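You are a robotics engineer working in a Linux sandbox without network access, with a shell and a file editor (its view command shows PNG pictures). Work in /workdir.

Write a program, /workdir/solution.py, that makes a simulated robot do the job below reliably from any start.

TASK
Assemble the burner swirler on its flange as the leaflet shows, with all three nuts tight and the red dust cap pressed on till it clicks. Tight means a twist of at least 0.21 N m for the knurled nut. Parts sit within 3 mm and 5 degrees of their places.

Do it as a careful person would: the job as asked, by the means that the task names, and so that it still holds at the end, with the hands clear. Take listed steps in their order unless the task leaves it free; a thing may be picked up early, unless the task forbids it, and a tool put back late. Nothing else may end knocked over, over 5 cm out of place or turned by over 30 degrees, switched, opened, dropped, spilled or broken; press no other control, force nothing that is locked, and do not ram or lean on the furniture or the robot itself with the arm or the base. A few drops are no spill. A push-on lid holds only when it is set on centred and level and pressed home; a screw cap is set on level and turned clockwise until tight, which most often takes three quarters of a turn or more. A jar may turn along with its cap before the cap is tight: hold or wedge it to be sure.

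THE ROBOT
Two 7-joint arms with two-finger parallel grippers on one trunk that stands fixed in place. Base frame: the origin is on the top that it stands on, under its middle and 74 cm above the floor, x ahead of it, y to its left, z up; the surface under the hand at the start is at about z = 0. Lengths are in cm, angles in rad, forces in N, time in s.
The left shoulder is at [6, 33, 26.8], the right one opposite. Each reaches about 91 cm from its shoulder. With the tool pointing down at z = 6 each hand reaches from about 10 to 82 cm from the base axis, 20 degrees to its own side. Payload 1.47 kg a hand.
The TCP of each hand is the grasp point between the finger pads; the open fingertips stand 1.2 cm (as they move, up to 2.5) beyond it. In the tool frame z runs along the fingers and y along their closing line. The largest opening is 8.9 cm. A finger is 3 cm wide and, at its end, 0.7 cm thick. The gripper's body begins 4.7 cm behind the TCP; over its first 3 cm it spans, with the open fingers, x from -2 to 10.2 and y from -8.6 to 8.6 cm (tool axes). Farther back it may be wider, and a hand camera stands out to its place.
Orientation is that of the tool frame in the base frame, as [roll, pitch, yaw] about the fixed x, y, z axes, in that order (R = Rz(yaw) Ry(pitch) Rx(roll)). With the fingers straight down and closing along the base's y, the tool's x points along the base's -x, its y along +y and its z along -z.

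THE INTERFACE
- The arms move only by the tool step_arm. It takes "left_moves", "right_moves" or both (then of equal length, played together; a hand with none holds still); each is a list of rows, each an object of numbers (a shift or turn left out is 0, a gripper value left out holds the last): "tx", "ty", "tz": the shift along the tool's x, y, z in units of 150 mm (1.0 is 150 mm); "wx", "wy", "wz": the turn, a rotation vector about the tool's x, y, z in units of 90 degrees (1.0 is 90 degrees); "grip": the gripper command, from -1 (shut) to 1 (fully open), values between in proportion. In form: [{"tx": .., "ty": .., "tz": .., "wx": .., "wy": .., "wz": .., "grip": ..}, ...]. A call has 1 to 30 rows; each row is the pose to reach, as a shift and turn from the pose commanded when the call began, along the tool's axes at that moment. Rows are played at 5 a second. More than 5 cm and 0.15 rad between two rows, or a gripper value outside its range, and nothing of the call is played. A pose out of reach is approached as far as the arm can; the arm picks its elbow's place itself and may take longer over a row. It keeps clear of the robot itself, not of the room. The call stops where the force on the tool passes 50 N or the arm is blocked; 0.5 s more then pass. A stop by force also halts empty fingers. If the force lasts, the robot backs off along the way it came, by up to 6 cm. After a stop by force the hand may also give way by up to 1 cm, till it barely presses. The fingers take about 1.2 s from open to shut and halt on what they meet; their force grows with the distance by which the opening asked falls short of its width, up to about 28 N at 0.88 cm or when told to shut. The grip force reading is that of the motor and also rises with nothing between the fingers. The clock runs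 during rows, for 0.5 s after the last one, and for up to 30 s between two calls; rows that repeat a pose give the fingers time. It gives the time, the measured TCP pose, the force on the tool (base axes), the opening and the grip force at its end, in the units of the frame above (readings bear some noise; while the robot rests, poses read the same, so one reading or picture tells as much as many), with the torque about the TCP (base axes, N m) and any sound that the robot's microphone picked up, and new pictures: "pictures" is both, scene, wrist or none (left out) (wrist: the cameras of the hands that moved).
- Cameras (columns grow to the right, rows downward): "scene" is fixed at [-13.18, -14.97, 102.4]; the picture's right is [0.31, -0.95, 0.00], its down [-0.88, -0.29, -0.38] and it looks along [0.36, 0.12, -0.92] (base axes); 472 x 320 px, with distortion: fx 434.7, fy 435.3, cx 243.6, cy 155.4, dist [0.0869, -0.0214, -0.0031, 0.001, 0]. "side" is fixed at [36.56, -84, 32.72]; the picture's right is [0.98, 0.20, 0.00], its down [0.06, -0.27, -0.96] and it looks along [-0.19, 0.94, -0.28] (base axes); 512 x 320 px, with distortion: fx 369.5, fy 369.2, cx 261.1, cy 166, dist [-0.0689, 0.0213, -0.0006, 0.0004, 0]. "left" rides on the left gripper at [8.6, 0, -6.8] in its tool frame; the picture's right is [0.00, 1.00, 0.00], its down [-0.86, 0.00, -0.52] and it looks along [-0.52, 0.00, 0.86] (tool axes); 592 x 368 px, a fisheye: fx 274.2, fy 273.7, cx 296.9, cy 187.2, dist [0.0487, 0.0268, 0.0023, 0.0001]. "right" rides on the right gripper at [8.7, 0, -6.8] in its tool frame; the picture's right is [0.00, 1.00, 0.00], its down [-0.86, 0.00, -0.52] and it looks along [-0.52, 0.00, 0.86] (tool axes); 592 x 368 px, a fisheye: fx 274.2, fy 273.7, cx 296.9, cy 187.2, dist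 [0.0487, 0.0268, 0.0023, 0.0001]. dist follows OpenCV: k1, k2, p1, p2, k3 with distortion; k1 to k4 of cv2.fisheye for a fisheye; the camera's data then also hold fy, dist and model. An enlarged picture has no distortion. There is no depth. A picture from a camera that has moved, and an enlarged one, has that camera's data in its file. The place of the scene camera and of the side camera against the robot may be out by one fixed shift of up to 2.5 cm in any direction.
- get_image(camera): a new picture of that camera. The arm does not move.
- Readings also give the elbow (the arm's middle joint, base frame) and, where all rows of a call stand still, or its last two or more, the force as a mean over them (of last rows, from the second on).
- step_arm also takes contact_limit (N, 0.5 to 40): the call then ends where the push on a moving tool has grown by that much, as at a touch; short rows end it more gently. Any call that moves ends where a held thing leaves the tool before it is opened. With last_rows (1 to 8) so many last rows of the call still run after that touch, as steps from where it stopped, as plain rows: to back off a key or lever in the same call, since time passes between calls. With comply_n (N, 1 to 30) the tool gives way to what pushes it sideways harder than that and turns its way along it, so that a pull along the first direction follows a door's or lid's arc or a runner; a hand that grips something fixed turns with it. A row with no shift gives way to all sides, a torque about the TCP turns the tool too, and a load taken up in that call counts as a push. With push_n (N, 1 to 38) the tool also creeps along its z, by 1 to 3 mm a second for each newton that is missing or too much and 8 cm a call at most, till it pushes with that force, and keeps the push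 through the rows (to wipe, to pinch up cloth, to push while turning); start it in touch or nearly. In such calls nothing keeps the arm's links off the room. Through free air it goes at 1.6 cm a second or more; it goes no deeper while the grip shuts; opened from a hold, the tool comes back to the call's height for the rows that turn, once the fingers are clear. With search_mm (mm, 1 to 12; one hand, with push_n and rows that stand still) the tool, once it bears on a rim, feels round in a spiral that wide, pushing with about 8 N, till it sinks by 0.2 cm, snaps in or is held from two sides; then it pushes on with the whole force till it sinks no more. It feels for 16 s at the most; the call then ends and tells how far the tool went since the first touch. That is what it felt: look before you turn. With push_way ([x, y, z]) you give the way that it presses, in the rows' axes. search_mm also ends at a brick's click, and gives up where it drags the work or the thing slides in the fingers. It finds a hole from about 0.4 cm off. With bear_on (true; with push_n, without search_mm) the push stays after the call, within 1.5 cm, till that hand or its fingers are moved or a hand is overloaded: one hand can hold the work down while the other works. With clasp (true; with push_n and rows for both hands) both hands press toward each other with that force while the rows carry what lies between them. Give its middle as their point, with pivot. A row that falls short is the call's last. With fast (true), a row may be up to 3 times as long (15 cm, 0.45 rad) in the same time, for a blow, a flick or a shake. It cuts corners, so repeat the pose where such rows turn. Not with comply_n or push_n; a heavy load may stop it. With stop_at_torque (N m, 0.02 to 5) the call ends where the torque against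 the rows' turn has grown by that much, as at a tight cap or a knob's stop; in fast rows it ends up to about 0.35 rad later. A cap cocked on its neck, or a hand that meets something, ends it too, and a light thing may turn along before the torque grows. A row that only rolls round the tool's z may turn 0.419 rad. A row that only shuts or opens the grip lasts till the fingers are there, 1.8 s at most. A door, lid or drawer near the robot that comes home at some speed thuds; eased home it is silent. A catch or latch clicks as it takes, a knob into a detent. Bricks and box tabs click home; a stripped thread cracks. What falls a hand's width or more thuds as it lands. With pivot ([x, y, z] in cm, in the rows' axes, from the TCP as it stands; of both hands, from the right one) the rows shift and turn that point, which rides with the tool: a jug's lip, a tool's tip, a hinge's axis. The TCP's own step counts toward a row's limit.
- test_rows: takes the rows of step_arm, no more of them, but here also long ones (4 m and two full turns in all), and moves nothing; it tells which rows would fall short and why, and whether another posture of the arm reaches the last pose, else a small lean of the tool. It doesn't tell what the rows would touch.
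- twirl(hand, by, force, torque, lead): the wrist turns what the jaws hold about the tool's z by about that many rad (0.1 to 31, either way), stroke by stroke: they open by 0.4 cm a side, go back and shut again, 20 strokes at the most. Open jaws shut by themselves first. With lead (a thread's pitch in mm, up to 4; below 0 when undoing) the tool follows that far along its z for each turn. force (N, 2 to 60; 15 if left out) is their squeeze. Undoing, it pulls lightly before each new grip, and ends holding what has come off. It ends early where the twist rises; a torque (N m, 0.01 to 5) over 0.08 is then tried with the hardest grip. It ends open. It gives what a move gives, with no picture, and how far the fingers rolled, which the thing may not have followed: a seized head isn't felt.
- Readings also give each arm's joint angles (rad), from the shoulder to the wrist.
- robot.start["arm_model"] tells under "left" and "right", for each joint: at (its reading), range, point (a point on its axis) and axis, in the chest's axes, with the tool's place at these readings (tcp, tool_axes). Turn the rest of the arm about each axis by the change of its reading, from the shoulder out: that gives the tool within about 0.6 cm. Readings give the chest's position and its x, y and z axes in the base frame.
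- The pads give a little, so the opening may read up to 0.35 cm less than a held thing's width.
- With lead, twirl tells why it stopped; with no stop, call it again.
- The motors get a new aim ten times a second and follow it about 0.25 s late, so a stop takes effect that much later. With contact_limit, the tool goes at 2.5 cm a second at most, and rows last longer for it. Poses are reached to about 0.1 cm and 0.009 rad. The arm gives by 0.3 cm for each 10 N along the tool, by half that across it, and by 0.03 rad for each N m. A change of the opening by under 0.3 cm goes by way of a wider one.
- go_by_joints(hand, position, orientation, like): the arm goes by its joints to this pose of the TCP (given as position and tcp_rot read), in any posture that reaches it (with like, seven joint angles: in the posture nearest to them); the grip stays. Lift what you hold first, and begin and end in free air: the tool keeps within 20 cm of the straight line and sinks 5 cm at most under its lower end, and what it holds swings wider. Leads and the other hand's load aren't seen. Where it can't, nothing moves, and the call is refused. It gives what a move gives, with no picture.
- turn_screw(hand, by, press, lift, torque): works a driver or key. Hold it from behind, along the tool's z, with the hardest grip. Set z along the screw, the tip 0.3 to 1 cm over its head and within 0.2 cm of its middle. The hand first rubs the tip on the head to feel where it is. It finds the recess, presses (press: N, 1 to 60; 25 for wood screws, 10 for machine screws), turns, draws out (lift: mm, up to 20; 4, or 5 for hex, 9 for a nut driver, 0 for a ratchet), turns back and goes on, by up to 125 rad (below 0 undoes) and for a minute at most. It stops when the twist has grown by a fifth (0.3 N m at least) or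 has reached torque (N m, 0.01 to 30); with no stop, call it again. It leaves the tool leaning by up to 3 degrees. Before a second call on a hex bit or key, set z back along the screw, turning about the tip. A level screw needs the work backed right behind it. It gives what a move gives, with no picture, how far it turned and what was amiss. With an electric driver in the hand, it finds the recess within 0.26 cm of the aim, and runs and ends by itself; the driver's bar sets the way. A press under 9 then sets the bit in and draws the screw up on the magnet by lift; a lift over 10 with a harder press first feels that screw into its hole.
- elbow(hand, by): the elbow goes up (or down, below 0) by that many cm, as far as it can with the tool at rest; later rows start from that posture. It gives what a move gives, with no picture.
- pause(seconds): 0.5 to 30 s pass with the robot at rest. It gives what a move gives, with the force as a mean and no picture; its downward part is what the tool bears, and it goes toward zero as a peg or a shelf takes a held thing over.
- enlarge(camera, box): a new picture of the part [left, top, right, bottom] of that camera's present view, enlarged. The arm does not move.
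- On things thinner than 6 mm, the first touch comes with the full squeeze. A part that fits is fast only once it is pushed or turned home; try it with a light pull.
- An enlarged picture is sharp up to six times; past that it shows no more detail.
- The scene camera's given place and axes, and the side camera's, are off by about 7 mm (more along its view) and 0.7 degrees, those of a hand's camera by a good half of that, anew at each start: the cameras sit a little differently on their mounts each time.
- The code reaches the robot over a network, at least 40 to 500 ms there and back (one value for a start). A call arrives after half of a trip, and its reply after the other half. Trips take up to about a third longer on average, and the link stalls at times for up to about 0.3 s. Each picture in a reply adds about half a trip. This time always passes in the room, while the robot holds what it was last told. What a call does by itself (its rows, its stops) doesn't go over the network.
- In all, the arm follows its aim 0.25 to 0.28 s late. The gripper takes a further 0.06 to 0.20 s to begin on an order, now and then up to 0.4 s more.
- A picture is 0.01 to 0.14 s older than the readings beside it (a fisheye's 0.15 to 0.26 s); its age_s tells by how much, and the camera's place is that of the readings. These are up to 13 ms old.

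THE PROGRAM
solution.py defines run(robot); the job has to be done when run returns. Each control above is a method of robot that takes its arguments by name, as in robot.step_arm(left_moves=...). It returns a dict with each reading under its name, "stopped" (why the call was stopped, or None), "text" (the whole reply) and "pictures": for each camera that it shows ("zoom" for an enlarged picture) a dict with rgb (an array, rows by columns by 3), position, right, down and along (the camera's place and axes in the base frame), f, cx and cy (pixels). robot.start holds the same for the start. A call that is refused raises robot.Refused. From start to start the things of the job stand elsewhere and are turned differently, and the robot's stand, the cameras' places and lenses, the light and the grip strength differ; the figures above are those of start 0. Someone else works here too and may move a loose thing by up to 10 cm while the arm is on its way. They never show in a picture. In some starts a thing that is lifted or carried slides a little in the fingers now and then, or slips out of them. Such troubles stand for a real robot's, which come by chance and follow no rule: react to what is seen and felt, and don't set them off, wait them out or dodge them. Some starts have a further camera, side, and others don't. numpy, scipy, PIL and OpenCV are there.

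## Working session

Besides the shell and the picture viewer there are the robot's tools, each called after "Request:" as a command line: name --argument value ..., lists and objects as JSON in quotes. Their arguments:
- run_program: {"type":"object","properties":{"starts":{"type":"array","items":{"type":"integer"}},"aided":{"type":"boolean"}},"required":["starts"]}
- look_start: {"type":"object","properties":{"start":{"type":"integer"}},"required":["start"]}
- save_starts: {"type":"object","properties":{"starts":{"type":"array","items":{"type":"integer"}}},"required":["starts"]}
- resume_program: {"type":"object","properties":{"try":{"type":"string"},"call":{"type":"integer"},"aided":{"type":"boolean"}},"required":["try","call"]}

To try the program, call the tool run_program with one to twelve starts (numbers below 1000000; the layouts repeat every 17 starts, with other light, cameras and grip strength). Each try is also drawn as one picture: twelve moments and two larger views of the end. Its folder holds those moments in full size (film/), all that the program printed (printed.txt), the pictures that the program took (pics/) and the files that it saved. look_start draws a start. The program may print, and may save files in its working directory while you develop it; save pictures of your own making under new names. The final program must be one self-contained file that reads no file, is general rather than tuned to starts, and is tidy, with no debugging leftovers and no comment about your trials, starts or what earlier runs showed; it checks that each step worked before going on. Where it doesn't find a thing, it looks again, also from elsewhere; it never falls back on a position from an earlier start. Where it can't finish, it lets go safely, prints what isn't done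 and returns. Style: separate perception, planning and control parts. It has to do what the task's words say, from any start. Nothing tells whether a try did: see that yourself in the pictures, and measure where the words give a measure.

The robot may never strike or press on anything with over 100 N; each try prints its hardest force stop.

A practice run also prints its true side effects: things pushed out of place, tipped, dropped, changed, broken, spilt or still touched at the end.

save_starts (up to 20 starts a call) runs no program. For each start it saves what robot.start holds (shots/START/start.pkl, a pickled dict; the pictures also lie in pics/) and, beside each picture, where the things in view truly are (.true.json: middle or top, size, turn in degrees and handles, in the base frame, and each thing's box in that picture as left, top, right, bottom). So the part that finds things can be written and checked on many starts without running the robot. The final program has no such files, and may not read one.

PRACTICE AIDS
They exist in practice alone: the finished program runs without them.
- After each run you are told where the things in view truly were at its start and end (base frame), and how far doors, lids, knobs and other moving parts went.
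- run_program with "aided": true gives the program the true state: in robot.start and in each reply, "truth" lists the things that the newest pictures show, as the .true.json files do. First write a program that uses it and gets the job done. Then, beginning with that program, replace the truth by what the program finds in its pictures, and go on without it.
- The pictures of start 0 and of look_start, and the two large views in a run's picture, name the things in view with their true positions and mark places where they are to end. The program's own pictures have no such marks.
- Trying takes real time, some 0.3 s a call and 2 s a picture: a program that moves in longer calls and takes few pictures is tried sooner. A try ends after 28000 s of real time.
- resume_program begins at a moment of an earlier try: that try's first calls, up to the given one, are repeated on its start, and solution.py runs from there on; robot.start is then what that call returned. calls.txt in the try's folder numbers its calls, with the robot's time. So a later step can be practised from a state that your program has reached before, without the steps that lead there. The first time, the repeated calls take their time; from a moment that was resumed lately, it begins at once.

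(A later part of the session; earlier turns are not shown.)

```bash
cd /workdir; cat src/00_head.py src/10_models.py
```

```text
"""Assembles the burner swirler on its flange.

Lengths are in cm, angles in rad, poses are 4x4 matrices in the base frame.
The parts of the file: geometry, models, perception, planning, control, the job.
"""
from contextlib import suppress
from dataclasses import dataclass, field
from itertools import chain, islice, product

import cv2
import numpy as np
from scipy import ndimage
from scipy.optimize import least_squares
from scipy.sparse.csgraph import dijkstra
from scipy.spatial.transform import Rotation

HANDS = ("left", "right")
PI = np.pi
UP = np.array([0.0, 0.0, 1.0])


class Failed(Exception):
    """A step did not work; the message says what was seen or felt."""


class NoWay(Failed):
    """An arm cannot get to where it is wanted."""


class Refusal(NoWay):
    """The robot has turned a move down."""


class Missing(Failed):
    """A thing is not where it was last seen."""

    def __init__(self, thing):
        super().__init__(f"the {thing.kind.name} is not where it was")
        self.thing = thing


class Askew(Failed):
    """A part that was let go does not sit in its place; thing is the part as it lies."""

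    def __init__(self, thing):
        super().__init__(f"the {thing.kind.name} does not sit in its place")
        self.thing = thing


class Lost(Failed):
    """A part has left the fingers or its place; T is where it was last known to be."""

    def __init__(self, kind, T):
        super().__init__(f"the {kind.name} is gone from the fingers or its place")
        self.kind, self.T = kind, T


class BadHold(Failed):
    """The held part cannot be fitted as it lies in the fingers."""


# ======================================================================
# Geometry
# ======================================================================

def wrap(angle):
    return (angle + PI) % (2 * PI) - PI


def unit(v):
    return v / (np.linalg.norm(v, axis=-1, keepdims=True) + 1e-12)


def about(axis, angle):
    """Rotation matrices about axis 0, 1 or 2, for one angle or an array of them."""
    angle = np.asarray(angle, float)
    i, j = (axis + 1) % 3, (axis + 2) % 3
    R = np.zeros(angle.shape + (3, 3))
    R[..., axis, axis] = 1
    R[..., i, i] = R[..., j, j] = np.cos(angle)
    R[..., j, i] = np.sin(angle)
    R[..., i, j] = -np.sin(angle)
    return R


def pose(position=(0, 0, 0), rotation=None):
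    T = np.eye(4)
    T[:3, 3] = position
    if rotation is not None:
        T[:3, :3] = rotation
    return T


def standing(x, y, z=0.0, yaw=0.0):
    return pose((x, y, z), about(2, yaw))


def twist(v):
    """The pose for a shift v[:3] and a rotation vector v[3:]."""
    return pose(v[:3], cv2.Rodrigues(np.array(v[3:6], float))[0])


def inverse(T):
    return pose(-T[:3, :3].T @ T[:3, 3], T[:3, :3].T)


def apply(T, points):
    return np.asarray(points, float) @ T[:3, :3].T + T[:3, 3]


def moved(T, shift):
    return pose(T[:3, 3] + shift, T[:3, :3])


def slid(T, dx, dy, yaw):
    """A pose shifted level, and turned about the vertical."""
    return pose(T[:3, 3] + (dx, dy, 0), about(2, yaw) @ T[:3, :3])


def raised(T, height):
    return moved(T, height * UP)


def yaw_of(T):
    return np.arctan2(T[1, 0], T[0, 0])


def lean_of(T):
    """The angle between a pose's z axis and the vertical."""
    return np.arccos(np.clip(T[2, 2], -1, 1))


def apart(A, B):
    """The level distance between two poses."""
    return np.linalg.norm(A[:2, 3] - B[:2, 3])


def polar(radius, angle, z=0.0):
    angle = np.asarray(angle, float)
    return np.stack([radius * np.cos(angle), radius * np.sin(angle), z + 0 * angle], -1)


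def pointing_down(heading, tilt=0.0):
    """Tool axes with the camera's side toward heading; a tilt above 0 lifts that side."""
    return about(2, heading) @ np.diag([1.0, -1.0, -1.0]) @ about(1, tilt)


# ======================================================================
# Models: the parts as the leaflet shows them, and the robot's body
# ======================================================================

@dataclass
class Shape:
    """Points on a thing's edges, and the solids that fill it.

    Each edge row holds the point, the edge's direction and, on a curved side that only shows in outline, its normal."""
    edges: np.ndarray = field(default_factory=lambda: np.zeros((0, 3, 3)))
    drums: list = field(default_factory=list)    # (pose of the middle, radius, half height)
    blocks: list = field(default_factory=list)   # (pose of the middle, half sizes)

    @property
    def points(self):
        return self.edges[:, 0]

    def __add__(self, other):
        return Shape(np.vstack([self.edges, other.edges]), self.drums + other.drums, self.blocks + other.blocks)

    def at(self, T):
        return Shape(self.edges @ T[:3, :3].T + np.outer([1, 0, 0], T[:3, 3]),
                     [(T @ M, r, h) for M, r, h in self.drums], [(T @ M, s) for M, s in self.blocks])

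    def near(self, point, reach=12.0):
        """Its solids that come within reach of a point."""
        return Shape(drums=[solid for solid in self.drums if Shape(drums=[solid]).distance(point) < reach],
                     blocks=[solid for solid in self.blocks if Shape(blocks=[solid]).distance(point) < reach])

    def corners(self):
        """Some points that span it."""
        return self.points[~self.edges[:, 2].any(1)][::3]

    def solids(self):
        return Shape(drums=self.drums, blocks=self.blocks)

    def distance(self, points):
        """How far each point is from the solids; below 0 inside."""
        best = np.full(points.shape[:-1], 99.0)
        gaps = [np.abs(apply(inverse(M), points)) - half for M, half in self.blocks]
        for M, radius, half in self.drums:
            p = apply(inverse(M), points)
            gaps.append(np.stack([np.hypot(p[..., 0], p[..., 1]) - radius, np.abs(p[..., 2]) - half], -1))
        for gap in gaps:
            best = np.minimum(best, np.linalg.norm(np.maximum(gap, 0), axis=-1) + np.minimum(gap.max(-1), 0))
        return best

    def hides(self, points, eye, skin=0.02):
        """Whether a solid lies between each point and the eye."""
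        hidden = np.zeros(len(points), bool)
        solids = [(M, half - skin, 0) for M, half in self.blocks]
        solids += [(M, np.array([r, r, h]) - skin, r - skin) for M, r, h in self.drums]
        for M, half, radius in solids:
            p = apply(inverse(M), points)
            ray = apply(inverse(M), eye) - p + 1e-9
            a, b = (-half - p) / ray, (half - p) / ray
            enter, leave = np.minimum(a, b).max(1), np.maximum(a, b).min(1)
            if radius:
                square = (ray[:, :2] ** 2).sum(1)
                middle = -(p[:, :2] * ray[:, :2]).sum(1) / square
                chord = np.sqrt(np.maximum(middle ** 2 - ((p[:, :2] ** 2).sum(1) - radius ** 2) / square, 0))
                enter, leave = np.maximum(enter, middle - chord), np.minimum(leave, middle + chord)
            hidden |= (leave > enter) & (leave > 0) & (enter < 1)
        return hidden


def edges(points, directions, normals=0.0):
    return Shape(np.stack(np.broadcast_arrays(points, directions, normals), -2).reshape(-1, 3, 3))


def circle(radius, z, count=40):
    angles = np.arange(count) * 2 * PI / count
    return edges(polar(radius, angles, z), polar(1, angles + PI / 2))


def line(a, b, spacing=0.3):
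    a, b = np.array(a, float), np.array(b, float)
    count = max(3, int(np.linalg.norm(b - a) / spacing))
    return edges(a + (b - a) * (np.arange(count)[:, None] + 0.5) / count, unit(b - a))


FACETS = 36


def side(lower, upper):
    """The curved side between two circles, each given as (radius, z)."""
    meridian = line((lower[0], 0, lower[1]), (upper[0], 0, upper[1]), 0.25)
    meridian.edges[:, 2] = np.cross([0, 1, 0], meridian.edges[:, 1])
    return copies(meridian, around(0.0, 0, FACETS, 0.0))


def oblong(length, width, z, spacing=0.3):
    corners = [(sx * length / 2, sy * width / 2, z) for sx, sy in ((1, 1), (-1, 1), (-1, -1), (1, -1))]
    return sum((line(corners[i - 1], corners[i], spacing) for i in range(4)), Shape())


def drum(radius, bottom, top):
    return Shape(drums=[(standing(0, 0, (bottom + top) / 2), radius, (top - bottom) / 2)])


def block(length, width, bottom, top):
    return Shape(blocks=[(standing(0, 0, (bottom + top) / 2), np.array([length, width, top - bottom]) / 2)])


def board(foot, ridge, height, width):
    """A thin board that leans from x = foot on the table to x = ridge."""
    T = pose((foot, 0, 0), about(1, np.arctan2(ridge - foot, height)))
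    return block(0.4, width, 0, np.hypot(ridge - foot, height)).at(T)


def copies(shape, places):
    return sum((shape.at(T) for T in places), Shape())


@dataclass(eq=False)
class Kind:
    name: str
    shape: Shape
    radius: float           # of its outline on the table
    height: float
    width: float = 0.0      # between the pads
    waist: tuple = None     # the heights between which it is that wide
    tips: float = 0.0       # the fingertips' height over its foot when it is held
    play: float = 1.6       # how much wider than that the fingers open round it; on the flange, half as much
    entry: float = 0.0      # how far over its place on the flange it starts to go in or on
    period: float = 0.0     # the turn that leaves it looking the same; 0 if it is round
    reversible: bool = False    # whether it is the same upside down
    oblong: tuple = None    # the sides of its outline on the table, unless that is round
    hole: float = 0.0       # the radius within which the table shows through it
    colour: str = None      # tells the small parts apart

    def size(self):
        """How far it reaches from its middle."""
        return np.linalg.norm(self.shape.points - self.height / 2 * UP, axis=1).max()

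    def width_along(self, line):
        """How far apart the pads stand when they close on it along a line of its frame."""
        if self is VANE:
            return (3.2, 0.5, 4.0)[np.abs(line).argmax()]
        return self.height if abs(line[2]) > 0.7 else self.width

    def core(self):
        """Points between the pads wherever these have a hold on it."""
        sides = (np.linspace(-1.5, 1.5, 7), (-0.2, 0.2)) if self is VANE else (0, 0)
        return np.stack(np.meshgrid(*sides, np.linspace(*self.waist, 9)), -1).reshape(-1, 3)

    def footprint(self, points):
        """How far points of the table are from where it stands; below 0 under it."""
        if self.oblong:
            return (np.abs(points[..., :2]) - np.array(self.oblong) / 2).max(-1)
        radius = np.linalg.norm(points[..., :2], axis=-1)
        return np.where(radius < self.hole, 0.1, radius - self.radius)


def around(radius, first, count, z, turn=0.0):
    angles = np.radians(first) + np.arange(count) * 2 * PI / count
    return [standing(*polar(radius, a, z), a + np.radians(turn)) for a in angles]


SLOTS = around(5.2, 60, 9, 1.0, turn=40)
TIPPED = 0.15   # how far a vane can lean in its slot
STUDS = around(8.0, 90, 3, 0.0)
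POCKETS = [standing(x, 3.6 * (i - (n - 1) / 2), 1.2) for x, n in ((2.7, 5), (-2.7, 4)) for i in range(n)]

STUD = circle(0.3, 7.0, 16) + circle(0.6, 4.88, 20) + drum(0.4, 4.88, 6.85) + drum(0.6, 1.0, 4.88)
PIN = circle(0.655, 2.0, 24) + circle(0.78, 1.78, 24) + drum(0.78, 1.0, 1.78)
SLOT = oblong(3.85, 1.17, 0.62, 0.5) + oblong(3.38, 0.68, 0.48, 0.5) + block(3.8, 1.1, 0, 0.45)
FLANGE = Kind("flange", circle(9.31, 1.0, 120) + drum(9.3, 0, 0.98) + PIN + copies(STUD, STUDS) + copies(SLOT, SLOTS),
              radius=9.4, height=7.0, period=2 * PI / 3)
RACK = Kind("vane holder", oblong(11, 17.5, 1.2, 0.6) + block(11, 17.5, 0, 1.2) + copies(block(3.8, 1.1, 0, 0.8), POCKETS),
            radius=10.3, height=5.2, period=2 * PI, oblong=(11, 17.5))
VANE_END = (line((1.53, -0.17, 4), (1.53, 0.17, 4), 0.04) + line((1.6, -0.17, 3.92), (1.6, 0.17, 3.92), 0.08)
            + line((1.57, -0.17, 0), (1.57, 0.17, 0), 0.03)
            + line((-1.5, 0.24, 4), (1.5, 0.24, 4), 0.4) + line((-1.5, 0.25, 0), (1.5, 0.25, 0), 0.4)
            + line((1.58, 0.24, 0.2), (1.58, 0.24, 3.8), 0.4) + line((1.58, -0.24, 0.2), (1.58, -0.24, 3.8), 0.4))
VANE = Kind("vane", VANE_END + VANE_END.at(standing(0, 0, 0, PI)) + block(3.08, 0.48, 0, 4.0),
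            radius=1.6, height=4.0, width=0.5, waist=(0, 4.0), tips=2.0, play=1.0, entry=0.6, period=PI, reversible=True,
            colour="grey")
CONE = Kind("hub cone", circle(1.7, 0) + circle(0.85, 0, 24) + circle(1.7, 1.65) + circle(1.3, 3.15) + circle(0.85, 3.15)
            + side((1.7, 0), (1.7, 1.65)) + side((1.7, 1.65), (1.3, 3.15))
            + drum(1.7, 0, 1.65) + drum(1.45, 1.65, 2.5) + drum(1.3, 2.5, 3.15),
            radius=1.7, height=3.2, width=3.4, waist=(0, 1.65), tips=0.3, play=1.0, entry=1.0, colour="grey")
NOZZLE = Kind("nozzle", circle(0.65, 0, 24) + circle(1.0, 1.2) + circle(1.0, 2.35) + circle(0.3, 3.2, 16)
              + circle(0.13, 3.2, 12) + side((0.65, 0), (0.65, 1.2)) + side((1.0, 1.2), (1.0, 2.35))
              + side((0.87, 2.42), (0.3, 3.2)) + drum(0.65, 0, 1.2) + drum(1.0, 1.2, 2.35) + drum(0.5, 2.35, 2.9),
              radius=1.0, height=3.2, width=2.0, waist=(1.2, 2.35), tips=1.4, play=1.2, entry=1.15, colour="brass")
LUG = circle(1.3, 0.6, 24) + circle(0.48, 0.6, 20) + drum(1.3, 0, 0.6)
COVER = Kind("cover", circle(7.1, 0.4, 90) + drum(7.1, 0, 0.4) + circle(2.17, 3.95) + circle(1.8, 3.95)
             + circle(2.17, 0.4) + side((2.17, 0.4), (2.17, 3.95)) + drum(2.17, 0.4, 3.95) + copies(LUG, STUDS),
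             radius=7.1, height=3.95, width=4.34, waist=(0.6, 3.95), tips=1.2, entry=2.0, period=2 * PI / 3, hole=2.2)
NUT = Kind("nut", circle(0.85, 0, 24) + circle(0.48, 0, 16) + circle(1.36, 0.55) + circle(1.36, 1.6) + circle(0.46, 1.6, 24)
           + side((0.85, 0), (0.85, 0.55)) + side((1.36, 0.55), (1.36, 1.6)) + drum(0.85, 0, 0.55) + drum(1.36, 0.55, 1.6),
           radius=1.36, height=1.6, width=2.72, waist=(0.55, 1.6), tips=0.45, entry=0.55, colour="black")
RING = Kind("copper ring", circle(2.78, 0, 48) + circle(2.78, 0.9, 48) + circle(2.3, 0, 48) + circle(2.3, 0.9, 48)
            + side((2.78, 0), (2.78, 0.9)) + copies(block(0.43, 1.0, 0, 0.9), around(2.515, 0, 16, 0.0)),
            radius=2.78, height=0.9, width=5.56, waist=(0, 0.9), tips=0.2, entry=3.5, hole=2.2, reversible=True, colour="copper")
CAP = Kind("dust cap", circle(2.58, 0, 48) + circle(2.23, 0, 48) + circle(2.56, 1.52, 48) + side((2.58, 0), (2.58, 1.5))
           + drum(2.56, 0, 1.52),
           radius=2.58, height=1.62, width=5.16, waist=(0, 1.5), tips=0.3, entry=1.1, colour="red")
LEAFLET = Kind("leaflet", board(-9.65, 4.5, 26.5, 42) + board(9.65, 4.5, 26.5, 42),
               radius=23.2, height=26.5, oblong=(19.3, 42))
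ARM_FOOT = Kind("arm's foot", drum(6.0, 0, 32), radius=6.3, height=32)
POLE_FOOT = Kind("pole's foot", drum(5.0, 0, 13), radius=5.0, height=13)

# The leaflet's steps: each part with the places of its foot in the flange's frame.
STEPS = {VANE: SLOTS, CONE: [standing(0, 0, 1.0)], NOZZLE: [standing(0, 0, 3.0)], COVER: [standing(0, 0, 4.95)],
         NUT: [raised(T, 6.45) for T in STUDS], RING: [standing(0, 0, 5.4)], CAP: [standing(0, 0, 7.8)]}
# What stands on the table at the start, and how many of each.
KIT = [(FLANGE, 1), (COVER, 1), (RACK, 1), (CAP, 1), (RING, 1), (NOZZLE, 1), (CONE, 1), (NUT, 3)]


@dataclass(eq=False)
class Thing:
    """Something in the room, and the parts (kind, place in its frame) that it carries."""
    kind: Kind
    T: np.ndarray
    carries: list = field(default_factory=list)

    def shape(self):
        """Vanes have play in the flange's slots, so their edges say little about where it is."""
        return sum(((kind.shape.solids() if (self.kind, kind) == (FLANGE, VANE) else kind.shape).at(place)
                    for kind, place in self.carries), self.kind.shape)

    def solid(self):
        return self.shape().at(self.T)

    def middle(self):
        return apply(self.T, self.kind.height / 2 * UP)


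@dataclass(eq=False)
class Spot:
    """Where a part stands or is to stand: a place in a thing's frame. A loose part is its own thing."""
    thing: Thing
    place: np.ndarray = field(default_factory=pose)

    def pose(self):
        return self.thing.T @ self.place


@dataclass
class Room:
    """The table, what stands in the way on it and round it, and the things of the job."""
    table: np.ndarray = None          # the pose of a corner of its top
    size: np.ndarray = None
    fixtures: Shape = field(default_factory=Shape)
    clutter: np.ndarray = None        # the distance to whatever else is on the table, on a 1 cm grid
    things: list = field(default_factory=list)
    awkward: list = field(default_factory=list)   # places from which the part at hand could not be taken properly
    missed: list = field(default_factory=list)    # (a part's middle, a line along which the fingers got no hold on it)

    CLUTTER_HEIGHT = 14.0
    THINGS_HEIGHT = 8.0

    def distance(self, points):
        """How far each point is from all that is not part of the job, less what that may be off by."""
        best = self.fixtures.distance(points)
        if self.clutter is not None:
            p = np.moveaxis(apply(inverse(self.table), points), -1, 0)
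            gap = ndimage.map_coordinates(self.clutter, p[:2], order=1, mode="nearest")
            best = np.minimum(best, np.hypot(gap, np.maximum(p[2] - self.CLUTTER_HEIGHT, 0)))
        return best - 0.8

    def headroom(self, points):
        """How far each point is from the table and from the space that the things of the job may take up on it."""
        over = points[..., 2] - self.THINGS_HEIGHT
        if not self.things:
            return over
        beside = np.min([np.linalg.norm(points[..., :2] - thing.T[:2, 3], axis=-1) - thing.kind.radius - 3
                         for thing in self.things], 0)
        return np.minimum(points[..., 2] - 1.5, np.where(beside > 0, np.hypot(beside, np.maximum(over, 0)), over))

    def mapped(self):
        return self.table is not None

    def of_kind(self, kind):
        return [thing for thing in self.things if thing.kind is kind]

    def at(self, spot):
        """The thing of a spot, and what that stands on."""
        return [thing for thing in self.things
                if thing is spot.thing or thing.kind.footprint(apply(inverse(thing.T), spot.pose()[:3, 3])) < 2.0]

    def supplies(self, kind):
        """The spots of the parts of a kind, in groups that go in turn: first those that lie on something else."""
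        loose = [Spot(thing) for thing in self.of_kind(kind)]
        racked = [Spot(rack, place) for rack in self.of_kind(RACK) for held, place in rack.carries if held is kind]
        on_top = [spot for spot in loose if len(self.at(spot)) > 1]
        return [spots for spots in (on_top, [spot for spot in loose if spot not in on_top], racked) if spots]

    def strays(self):
        """The spots of the small parts that lie loose on the flange or the holder."""
        bases = self.of_kind(FLANGE) + self.of_kind(RACK)
        return [Spot(thing) for thing in self.things if thing.kind in (VANE, CONE, NOZZLE)
                and any(base.kind.footprint(apply(inverse(base.T), thing.middle())) < 0.3 for base in bases)]

    def neighbour(self, thing):
        """The spot of the vane that stands nearest to a loose part, in a slot or a pocket; None if there is room all round."""
        spots = [Spot(base, place) for base in self.things for kind, place in base.carries if kind is VANE]
        gaps = [VANE.shape.at(spot.pose()).distance(thing.solid().points).min() for spot in spots]
        return spots[np.argmin(gaps)] if min(gaps, default=np.inf) < 2.5 else None

    def round_about(self, spot):
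        """The solids near a spot, but for the part that is there."""
        things = [Thing(thing.kind, thing.T, [part for part in thing.carries if part[1] is not spot.place])
                  for thing in self.things if thing is not spot.thing or thing.kind in (RACK, FLANGE)]
        return sum((thing.solid() for thing in things), Shape()).near(spot.pose()[:3, 3], 8.0)

    def free_seats(self, kind):
        """The spots of the flange that still lack a part of a kind."""
        return [Spot(flange, place) for flange in self.of_kind(FLANGE) for place in STEPS[kind]
                if not any(held is kind and apart(at, place) < 0.1 for held, at in flange.carries)]

    def next_step(self):
        return next((kind for kind in STEPS if self.free_seats(kind)), None)

    def remove(self, spot):
        if spot.thing.kind in (RACK, FLANGE):
            spot.thing.carries = [entry for entry in spot.thing.carries if entry[1] is not spot.place]
        else:
            self.things.remove(spot.thing)


def fingertips(opening):
    """How far the fingertips stand beyond the TCP."""
    return np.sqrt(5.5 ** 2 - (0.49 * opening - 0.8145) ** 2) - 3.004


def finger_shape(opening):
    """The fingers as the hand's camera sees them, in the tool's frame."""
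    tip, side = fingertips(opening), opening / 2
    finger = (block(3.2, 0.7, tip - 4.1, tip + 0.05).at(standing(0, side + 0.42))
              + block(1.8, 0.8, tip - 4.1, tip - 0.7).at(standing(0, side + 1.1))
              + block(3.6, 3.1, -9, tip - 4.0).at(standing(0, side + 1.65)))
    return finger + finger.at(standing(0, 0, 0, PI)) + block(4.4, 10, -14, -4.7)


def jaw_sweep(width, opening):
    """Points in the tool's frame that fill the space which the fingers' ends pass through as they close to a width."""
    tip = fingertips(width)
    pad = np.meshgrid(np.linspace(-1.5, 1.5, 9), np.linspace(width / 2, opening / 2 + 0.7, 4), tip - np.arange(0, 3.7, 0.4))
    rib = np.meshgrid(np.linspace(-0.9, 0.9, 5), opening / 2 + np.array([1.1, 1.5]), tip - np.arange(1.3, 3.7, 0.4))
    points = np.vstack([np.stack(grid, -1).reshape(-1, 3) for grid in (pad, rib)])
    return np.vstack([points, points * [1, -1, 1]])


def hand_balls(opening):
    """Balls (x, y, z, radius) in the tool's frame that cover the hand and its camera."""
    tip, side = fingertips(opening), opening / 2
    finger = [(x, side + 0.35, tip - back, 0.42) for x in (-1.2, 0, 1.2) for back in (0.42, 2, 3.6)]
    finger += [(0, side + 0.7, tip - 1.5, 0.7), (0, side + 0.7, tip - 3, 0.7), (0, side + 1.2, tip - 5.7, 1.7),
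               (0, 0.4 * opening + 3.2, -6, 2.0), (0, 0.2 * opening + 3.3, -8, 2.2), (0, 2.4, -7.2, 2.7),
               (-4.2, 1, -9, 2.1), (-4.2, 1, -11.5, 2.1), (0, 3.8, -16, 1.9)]
    return np.vstack([finger, np.array(finger) * [1, -1, 1, 1],
                      [(0, 0, -11, 4.6), (9.2, 0, -7.8, 2.4), (5.8, 0, -10, 1.5)]])


def pole_balls():
    """Balls that cover the camera pole between the arms."""
    mast = [(-0.29 * (z - 12), 0, z, 2.3) for z in np.arange(14, 84, 3.0)]
    foot = [(*polar(2.5, a)[:2], z, 2.7) for a in np.arange(8) * PI / 4 for z in (2, 6)]
    return np.array(mast + foot + [(x, 0, 11, 3.2 if x < -5 else 2.6) for x in np.arange(-8.5, 8, 2.6)])


class Arm:
    """Kinematics of one arm, and the balls that cover its links."""

    UPPER = np.array([5.25, 0, 29.3])
    FORE = np.array([7.75, 0, -34.25])
    WRIST = np.array([7.6, 0, -24.68])
    FLIP = np.diag([1.0, -1.0, -1.0])
    # link, middle in the right arm's link frame (the left arm mirrors it), radius
    BALLS = [
        (2, (0, 0, 0), 5.6), (2, (0, 6.8, 0), 5.2), (2, (0, 7.0, 6), 4.6), (2, (0, 4.0, 11), 5.2),
        (2, (0, 0, 14.5), 5.0), (3, (0, 0, 20), 4.9), (3, (2.5, 0, 25), 5.2), (3, (5.25, 0, 29.3), 5.3),
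        (3, (5.25, -4, 29.3), 5.0),
        (4, (0, -6.3, 0), 4.8), (4, (4.0, -6.0, -5), 4.6), (4, (7.75, -3.5, -10), 4.8), (4, (7.75, 0, -14), 4.6),
        (5, (0, 0, 16), 4.3), (5, (0, -3.5, 11.5), 4.0), (5, (0, -6.5, 6), 3.6), (5, (0, -5.5, 0), 4.4),
        (6, (0, 0, 0), 5.2), (6, (4, 0, 0), 4.8), (6, (7.6, 0, 0.5), 4.6), (6, (7.6, 0, -4), 4.4),
        (6, (7.6, 0, -8), 4.4), (6, (7.6, 0, -12), 4.4),
    ]

    def __init__(self, model, chest):
        self.shoulder = np.array(chest, float) + model["point"][0]
        self.signs = np.array([np.sign(model["axis"][0][2]), 1] * 4)[:7]
        self.limits = np.array(model["range"]) + [0.1, -0.1]
        self.links = np.array([ball[0] for ball in self.BALLS])
        self.radii = np.array([ball[2] for ball in self.BALLS])
        column = [(0, 0, z, 5.2) for z in (5, 9, 13, 17, 21)] + [(-7.5, 0, 3, 2.8)]
        column += [(*polar(5.3, a)[:2], 0.3, 1.2) for a in np.arange(14) * PI / 7]
        self.column = np.array(column) + [*self.shoulder[:2], 0, 0]
        self.core = np.vstack([self.column, [*self.shoulder, 7.0], [*self.shoulder + 9 * UP, 6.0]])
        # The room round both columns that the robot keeps its hands out of.
        self.guard = np.array([(self.shoulder[0] + x, y * self.shoulder[1], z, 7.1)
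                               for x in (-1.0, 1.5) for y in (-1, 1) for z in np.arange(5.4, 25, 2.7)])

    def frames(self, q):
        """The axes and the origin of links 2 to 7 for joint angles of shape (n, 7)."""
        q = np.atleast_2d(q) * self.signs
        R2 = about(2, q[:, 0]) @ about(1, q[:, 1])
        R3 = R2 @ about(2, q[:, 2])
        R4 = R3 @ about(1, q[:, 3] - PI)
        R5 = R4 @ about(2, -q[:, 4])
        R6 = R5 @ about(1, q[:, 5])
        shoulder = np.tile(self.shoulder, (len(q), 1))
        elbow = shoulder + R3 @ self.UPPER
        wrist = elbow + R4 @ self.FORE
        tool = R6 @ about(2, -q[:, 6]) @ self.FLIP
        return {2: (R2, shoulder), 3: (R3, shoulder), 4: (R4, elbow), 5: (R5, wrist),
                6: (R6, wrist), 7: (tool, wrist + R6 @ self.WRIST)}

    def upright(self, azimuth, lean, bend, roll):
        """The posture with the arm in one vertical plane and the tool pointing down."""
        return np.array([azimuth * self.signs[0], lean, 0, bend, 0, PI - bend - lean, roll])

    def tool(self, q):
        R, p = self.frames(q)[7]
        return pose(p[0], R[0])

    def balls(self, frames):
        return np.stack([frames[link][1] + frames[link][0] @ (np.array(middle) * [1, self.signs[0], 1])
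                         for link, middle, _ in self.BALLS], 1)

    def postures(self, T, rolls):
        """Two elbow-up postures that reach T for each angle of the last joint; nan where there is none."""
        rolls = np.asarray(rolls, float) * self.signs[6]
        R6 = T[:3, :3] @ self.FLIP @ about(2, rolls)
        reach = T[:3, 3] - R6 @ self.WRIST - self.shoulder
        a, b = np.linalg.norm(self.UPPER), np.linalg.norm(self.FORE)
        with np.errstate(invalid="ignore", divide="ignore"):
            bend = np.arccos(((reach ** 2).sum(1) - a * a - b * b) / (2 * a * b))
            knee = bend + np.arctan2(*self.UPPER[::2]) - np.arctan2(*self.FORE[::2])
            flat = self.UPPER + about(1, knee) @ self.FORE
            slope = np.arctan2(flat[:, 0], flat[:, 2])[:, None]
            e1, hinge = unit(reach), R6[:, :, 1]
            along = (hinge * e1).sum(1, keepdims=True)
            across = hinge - along * e1
            c = -along / np.tan(knee[:, None] - slope) / np.linalg.norm(across, axis=1, keepdims=True)
            side = np.cross(e1, unit(across)) * np.sqrt(1 - c * c)
            e2 = c * unit(across) - side * np.sign(side[:, 2:])
            x3 = np.sin(slope) * e1 + np.cos(slope) * e2
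            z3 = np.cos(slope) * e1 - np.sin(slope) * e2
            R3 = np.stack([x3, np.cross(z3, x3), z3], -1)
            M = (R3 @ about(1, knee)).transpose(0, 2, 1) @ R6
            outer = [knee + PI, np.arctan2(M[:, 0, 1], M[:, 1, 1]), np.arctan2(-M[:, 2, 0], M[:, 2, 2]), rolls]
            q = np.vstack([np.stack([np.arctan2(s * z3[:, 1], s * z3[:, 0]), s * np.arccos(z3[:, 2]),
                                     np.arctan2(s * R3[:, 2, 1], -s * R3[:, 2, 0])] + outer, 1)
                           for s in (1, -1)]) * self.signs
            q[~((q > self.limits[:, 0]) & (q < self.limits[:, 1])).all(1)] = np.nan
        return q
```

```bash
cd /workdir; cat src/35_grasps.py src/37_regrasps.py
```

```text
# ======================================================================
# Planning: which hand holds a part, and how
# ======================================================================

TILTS = np.radians([0, 12, 20, 28, 36])
RELEASE = 0.8           # how much wider than a part the fingers open to let it go
PINCH = 2.3             # the opening that takes in the top of a vane that leans in its slot
OVER_FLANGE = 11.5      # the height of a part's foot when it is brought over the flange


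@dataclass
class Visit:
    """How a hand comes down to a spot: the tool's pose on the part, turned; and the posture rise cm back along way."""
    hand: "Hand"
    spot: Spot
    turn: np.ndarray
    grasp: np.ndarray
    rise: float
    way: np.ndarray
    q: np.ndarray
    cost: float

    def tool(self, height=0.0):
        return moved(self.spot.pose() @ self.turn @ self.grasp, height * self.way)


def turns_of(kind):
    """The turns about its axis after which a part is as it was."""
    return [standing(0, 0, 0, yaw) for yaw in np.arange(0, 2 * PI - 0.01, kind.period or PI / 8)]


def grasp_of(kind, tilt=0.0):
    """The tool's pose in a part's frame. A tilted finger holds a low part near its lower corner."""
    R, slope = pointing_down(0, tilt), abs(np.sin(tilt)) + 1e-9
    offset = np.clip(1.55 - (kind.tips - 0.2) / slope, 0, 1.0)
    tip = max(kind.tips, 0.2 + (1.55 - offset) * slope) * UP + np.sign(tilt) * offset * R[:, 0]
    return pose(tip - fingertips(kind.width) * R[:, 2], R)


def way_up(closing):
    """The steepest direction in which fingers that close along a line slide off a part."""
    return unit(UP - closing[2] * closing)


def ways_off(T):
    """The directions in which open fingers at T may leave a loose part: as steeply as can be, or back along the tool."""
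    steepest = way_up(T[:3, 1])
    return [way for way in [steepest] + [-T[:3, 2]] * int(steepest @ -T[:3, 2] < 0.98) if way[2] > 0.65]


def plan_visit(hand, planner, spot, turns, grasp, rise, roll=0.0, loose=False):
    """The cheapest way to come down to a spot with the grasp, turned by one of turns; None if there is none.

    loose: the part lies free, so that the hand need not come straight down."""
    options = []
    for turn in turns:
        T = spot.pose() @ turn @ grasp
        for order, way in enumerate(ways_off(T) if loose else [UP]):
            reach = T[2, 2] < -0.25 and planner.reach([moved(T, rise * share * way) for share in (1, 0.5, 0.2, 0)], hand.joints(), roll)
            if reach:
                own, other = (apart(T, pose(each.arm.shoulder)) for each in (hand, hand.other()))
                cost = reach.cost + 0.5 * order + 0.01 * own + 0.3 * np.clip(30 - other, 0, 7)
                options.append(Visit(hand, spot, turn, grasp, rise, way, reach.q, cost))
    return cheapest(options)


def jaw_room(solids, tools, width, opening):
    """For each of a stack of tool poses, how far the closing fingers stay from some solids."""
    return solids.distance(tools[:, None, :3, 3] + jaw_sweep(width, opening) @ tools[:, :3, :3].transpose(0, 2, 1)).min(1)


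def plan_pick(hand, kind, spots, grasp):
    room, opening, visits = hand.rig.room, kind.width + kind.play, []
    for spot in spots:
        turns = np.array(turns_of(kind))
        free = jaw_room(room.round_about(spot), spot.pose() @ turns @ grasp, kind.width, opening) > 0
        visits.append(plan_visit(hand, hand.planner(opening, touched=room.at(spot)), spot, turns[free], grasp,
                                 kind.height - kind.tips + 5, loose=spot.thing.kind is kind))
    return cheapest(visits)


def plan_put(hand, load, spots):
    """load: the part, with its pose in the tool's frame."""
    opening = load.kind.width_along(load.T[1, :3]) + load.kind.play / 2
    return cheapest(plan_visit(hand, hand.planner(opening, load, [spot.thing]), spot, turns_of(load.kind),
                               inverse(load.T), OVER_FLANGE - spot.pose()[2, 3]) for spot in spots)


def plan_transfer(hands, kind, sources, seats):
    """The visit to one of sources from which a part is most safely brought to one of seats. Tilting costs extra."""
    best, lowest = None, np.inf
    sides = np.arange(4) * PI / 6 if kind is COVER else [0.0]
    for tilt in sorted({*TILTS, *-TILTS}, key=abs):
        for hand in hands:
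            extra = 14 * abs(tilt) + 0.5 * hand.resting
            for side in sides:
                grasp = standing(0, 0, 0, side) @ grasp_of(kind, tilt)
                pick = extra < lowest and plan_pick(hand, kind, sources, grasp)
                put = pick and extra + pick.cost < lowest and plan_put(hand, Thing(kind, inverse(grasp)), seats)
                if put and extra + pick.cost + put.cost < lowest:
                    best, lowest = pick, extra + pick.cost + put.cost
    return best


def plan_strokes(hands, spot):
    """The visit to a nut in the middle of a stroke, and how far the hand can roll from there either way."""
    grasp = grasp_of(NUT)
    for roll in (1.64, 1.2, 0.8, 0.4):
        visits = []
        for hand in hands:
            planner = hand.planner(NUT.width + RELEASE, touched=[spot.thing])
            sweeps = [(turn, np.array([spot.pose() @ turn @ standing(0, 0, 0, yaw) @ grasp for yaw in span(roll, roll / 12)]))
                      for turn in turns_of(NUT)]
            turns = [turn for turn, sweep in sweeps if planner.hand_clearance(sweep[:, :3, :3], sweep[:, :3, 3]).min() > 1.2]
            visit = plan_visit(hand, planner, spot, turns, grasp, 6.15, roll)
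            if visit and visit.cost < (5 if roll > 0.5 else np.inf):
                visits.append(visit)
        if visits:
            return min(visits, key=lambda visit: visit.cost + 0.5 * abs(visit.q[6]) + 0.5 * visit.hand.resting), roll
    raise NoWay("no hand can turn a nut on that stud")


def plan_pinch(hands, spot):
    """The visit that brings the fingertips round a vane's top near its inner end, clear of its neighbours and the studs."""
    inner = Spot(spot.thing, spot.place @ standing(-0.8, 0))
    grasp = pose((0, 0, VANE.height - 0.65 + fingertips(PINCH)), pointing_down(0))
    return cheapest(plan_visit(hand, hand.planner(PINCH, touched=[spot.thing]), inner, turns_of(VANE), grasp, 6.5) for hand in hands)


def plan_press(hands, spot):
    """The visit that brings the shut fingertips down on the middle of the cap."""
    grasp = pose((0, 0, CAP.height + fingertips(0)), pointing_down(0))
    visits = [plan_visit(hand, hand.planner(0.0, touched=[spot.thing]), spot, turns_of(CAP), grasp, 5.0) for hand in hands]
    if not any(visits):
        raise NoWay("no hand can press on the cap")
    return min(filter(None, visits), key=lambda visit: visit.cost + 0.5 * visit.hand.resting)


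# ======================================================================
# Planning: taking a part up as it lies and setting it down, so that it can be taken properly
# ======================================================================

PITCHES = np.radians(np.arange(-35, 71, 7.5))   # the tilts of the tool that keep the hand off the table
DEAD_END = 20.0     # the cost of laying a part where the same hand cannot stand it up


def closing_lines(kind, T):
    """The directions in a part's frame along which the fingers can close on it."""
    if kind is VANE:
        return [*np.eye(3), *-np.eye(3)]
    return [*polar(1, np.arctan2(T[2, 1], T[2, 0]) + np.arange(16) * PI / 8)] + [UP, -UP] * (kind is not COVER)


def grasps_on(kind, T, line, pitch):
    """Poses of the tool, in its frame, that close along a line on a part at T; and how far within the pads they hold it."""
    width, closing = kind.width_along(line), T[:3, :3] @ line
    way = way_up(closing)
    level = np.cross(way, closing)
    R = np.stack([level, closing, -way], 1) @ about(1, pitch)
    tips = apply(T, kind.height / 2 * UP) + np.array([a * level + h * way for a in span(2.7, 0.3) for h in span(2.4, 0.3)])
    lowest = 0.08 + 1.5 * abs(R[2, 0]) + (width + kind.play + 1.4) / 2 * abs(closing[2])
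    tips = np.unique((tips + np.maximum(lowest - tips[:, 2:], 0) / way[2] * way).round(3), axis=0)
    x, _, z = np.moveaxis((apply(T, kind.core()) - tips[:, None]) @ R, -1, 0)
    bites = np.min([1.5 - np.abs(x), -z, z + 3.5], 0).max(1)
    firm = bites > (0.22 if kind is VANE else 0.4)
    return np.array([inverse(T) @ pose(tip - fingertips(width) * R[:, 2], R) for tip in tips[firm]]), bites[firm]


def rests(kind, line):
    """The poses in which a part can be let go on the table with a closing line level, each with its angle off upright."""
    first = UP if abs(line[2]) < 0.7 else np.array([1.0, 0, 0])
    rights_itself = kind in (CONE, NUT, CAP)
    found = []
    for angle in np.radians([0] if kind is COVER else [0, 90, 180, 270] + [15, -15] * rights_itself):
        R = about(1, angle) @ np.array([np.cross(first, line), -line, first])
        off = min(lean_of(R), PI - lean_of(R)) if kind.reversible else lean_of(R)
        found.append((off, pose((*-R[:2, 2] * kind.height / 2, -(kind.shape.points @ R[2]).min()), R)))
    return sorted(found, key=lambda rest: rest[0])


def pitch_of(T):
    return np.arctan2(T[..., 2, 0], -T[..., 2, 2])


def strain(pitch):
    """The cost of working with the tool tilted."""
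    return 2.5 * (pitch - 0.2) ** 2


def shortfall(tools, opening):
    """How far the table keeps the hand from coming down to each of a stack of tool poses."""
    balls, pitch = hand_balls(opening), pitch_of(tools)
    heights = tools[..., 2, 3:] + tools[..., 2, :3] @ balls[:, :3].T - balls[:, 3] - 0.3 * (balls[:, 3] > 1)
    return np.where((pitch > PITCHES[0] - 0.1) & (pitch < PITCHES[-1] + 0.1), np.maximum(0.08 - heights.min(-1), 0), 9)


def free_places(hand, kind):
    """Points of the table with room all round, at which a hand works with ease; the best first."""
    rig, room = hand.rig, hand.rig.room
    cells = apply(room.table, [(x, y, 0) for x in np.arange(9, room.size[0] - 8, 3.0) for y in np.arange(9, room.size[1] - 8, 3.0)])
    gaps = np.min([room.distance(cells) - 4]
                  + [thing.kind.footprint(apply(inverse(thing.T), cells)) - 2 * (thing.kind.height > 3.5) for thing in room.things]
                  + [foot.kind.footprint(cells - foot.T[:3, 3]) - 9 for foot in rig.feet], 0) - kind.size()
    for place in room.awkward:
        gaps[np.linalg.norm((cells - place)[:, :2], axis=1) < 7] = 0
    cost = (np.abs(np.linalg.norm((cells - hand.arm.shoulder)[:, :2], axis=1) - 42) / 6 - np.minimum(gaps, 9)
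            + np.maximum(15 - cells[:, 0], 0) / 2)
    return cells[gaps > 1.5][np.argsort(cost[gaps > 1.5])]


def plan_laying(hand, load, rest):
    """The visit that sets a part down on a free place in the pose rest; if it lies, then best where it can be stood up."""
    kind, grasp = load.kind, inverse(load.T)
    planner = hand.planner(kind.width_along(grasp[:3, 1]) + RELEASE, load)
    empty = Planner(hand.arm, hand.rig.room, hand.other().arm.core, 5.0)
    places = np.array([standing(x, y, 0, yaw) @ rest for x, y, _ in free_places(hand, kind)[:60] for yaw in np.arange(12) * PI / 6])
    if not len(places):
        return None
    tools = places @ grasp
    clearance = np.minimum(planner.hand_clearance(tools[:, :3, :3], tools[:, :3, 3]), planner.AMPLE)
    visits = []
    for T in places[np.argsort(-clearance, kind="stable")[:(clearance > 1).sum()][:240]]:
        visit = plan_visit(hand, planner, Spot(Thing(kind, T)), [pose()], grasp, kind.size() + 6)
        if visit and abs(T[2, 2]) < 0.5:
            stand_up = pose(T[:3, 3] * [1, 1, 0] + 3.5 * UP, pointing_down(np.arctan2(T[1, 2], T[0, 2]), PITCHES[1]))
            after = empty.reach([stand_up], hand.joints())
            visit.cost += after.cost if after and after.clearance > 2 else DEAD_END
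        if visit:
            visits.append(visit)
        if sum(visit.cost < DEAD_END for visit in visits) > 11:
            break
    return cheapest(visits)


def plan_set_down(hand, load):
    """The visit that sets a held part down on the table as near to upright as its hold allows."""
    kind, grasp = load.kind, inverse(load.T)
    line = grasp[:3, 1]
    line = np.eye(3)[np.abs(line).argmax()] * np.sign(line) if kind is VANE or abs(line[2]) > 0.7 else unit(line * [1, 1, 0])
    for off, rest in rests(kind, line):
        gap = shortfall(rest @ grasp, kind.width_along(line) + RELEASE)
        if gap < 0.3 + 0.4 * (off > 1) and (visit := plan_laying(hand, load, raised(rest, gap))):
            return visit
    raise NoWay(f"the {hand.name} hand finds no place to set the {kind.name} down")


def holds_for_regrasp(hand, kind, spot):
    """For each way to close on a part and to set it down after: (cost, grasp, rest, how far the part stands up between the fingers)."""
    room, T, middle = hand.rig.room, spot.pose(), apply(spot.pose(), kind.height / 2 * UP)
    solids = room.round_about(spot)
    for line in closing_lines(kind, T):
        closing, width = T[:3, :3] @ line, kind.width_along(line)
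        if way_up(closing)[2] < 0.65 or any(np.linalg.norm(at - middle) < 0.6 and abs(along @ closing) > 0.9 for at, along in room.missed):
            continue
        way, planner = way_up(closing), hand.planner(width + kind.play, touched=room.at(spot))
        for pitch in PITCHES:
            grasps, bites = grasps_on(kind, T, line, pitch)
            if not len(grasps):
                continue
            tools = T @ grasps
            clearance = np.max([np.min([planner.hand_clearance(tools[:, :3, :3], tools[:, :3, 3] + h * off) for h in (0, 1, 2.5)], 0)
                                for off in ways_off(tools[0])], 0)
            free = clearance > 0.3
            clearance[free] = np.minimum(clearance[free], 12 * jaw_room(solids, tools[free], width, width + kind.play))
            costs = 1.5 / bites + np.maximum(planner.AMPLE - clearance, 0) ** 2 + strain(pitch)
            for off, rest in rests(kind, line):
                gaps = shortfall(rest @ grasps, width + RELEASE)
                usable = np.flatnonzero((clearance > 0.3) & (gaps < 0.01 + 0.45 * (off > 1)))
                if len(usable):
                    best = usable[(costs + 8 * gaps)[usable].argmin()]
                    corners = apply(tools[best], [(x, 0, fingertips(width)) for x in (-1.5, 1.5)])
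                    yield (16 * off + costs[best] + 8 * gaps[best] + strain(pitch_of(rest @ grasps[best])), grasps[best],
                           raised(rest, gaps[best]), (apply(T, kind.shape.points) @ way).max() - (corners @ way).min())


def plan_regrasp(hands, kind, spot):
    """The visit that takes a part up so that it can be set down nearest to upright; None if there is none."""
    holds = sorted(((*hold, hand) for hand in hands for hold in holds_for_regrasp(hand, kind, spot)), key=lambda hold: hold[0])
    best, lowest, layings = None, np.inf, {}
    for cost, grasp, rest, depth, hand in holds:
        if cost + 1 > lowest:
            break
        planner = hand.planner(kind.width_along(grasp[:3, 1]) + kind.play, touched=hand.rig.room.at(spot))
        pick = plan_visit(hand, planner, spot, [pose()], grasp, depth + 5, loose=True)
        if pick and cost + pick.cost < lowest:
            alike = (hand, round(lean_of(rest) / 0.2), round(pitch_of(rest @ grasp) / 0.13))
            if alike not in layings:
                layings[alike] = plan_laying(hand, Thing(kind, inverse(grasp)), rest)
            if layings[alike] and cost + pick.cost + layings[alike].cost < lowest:
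                best, lowest = pick, cost + pick.cost + layings[alike].cost
    return best
```

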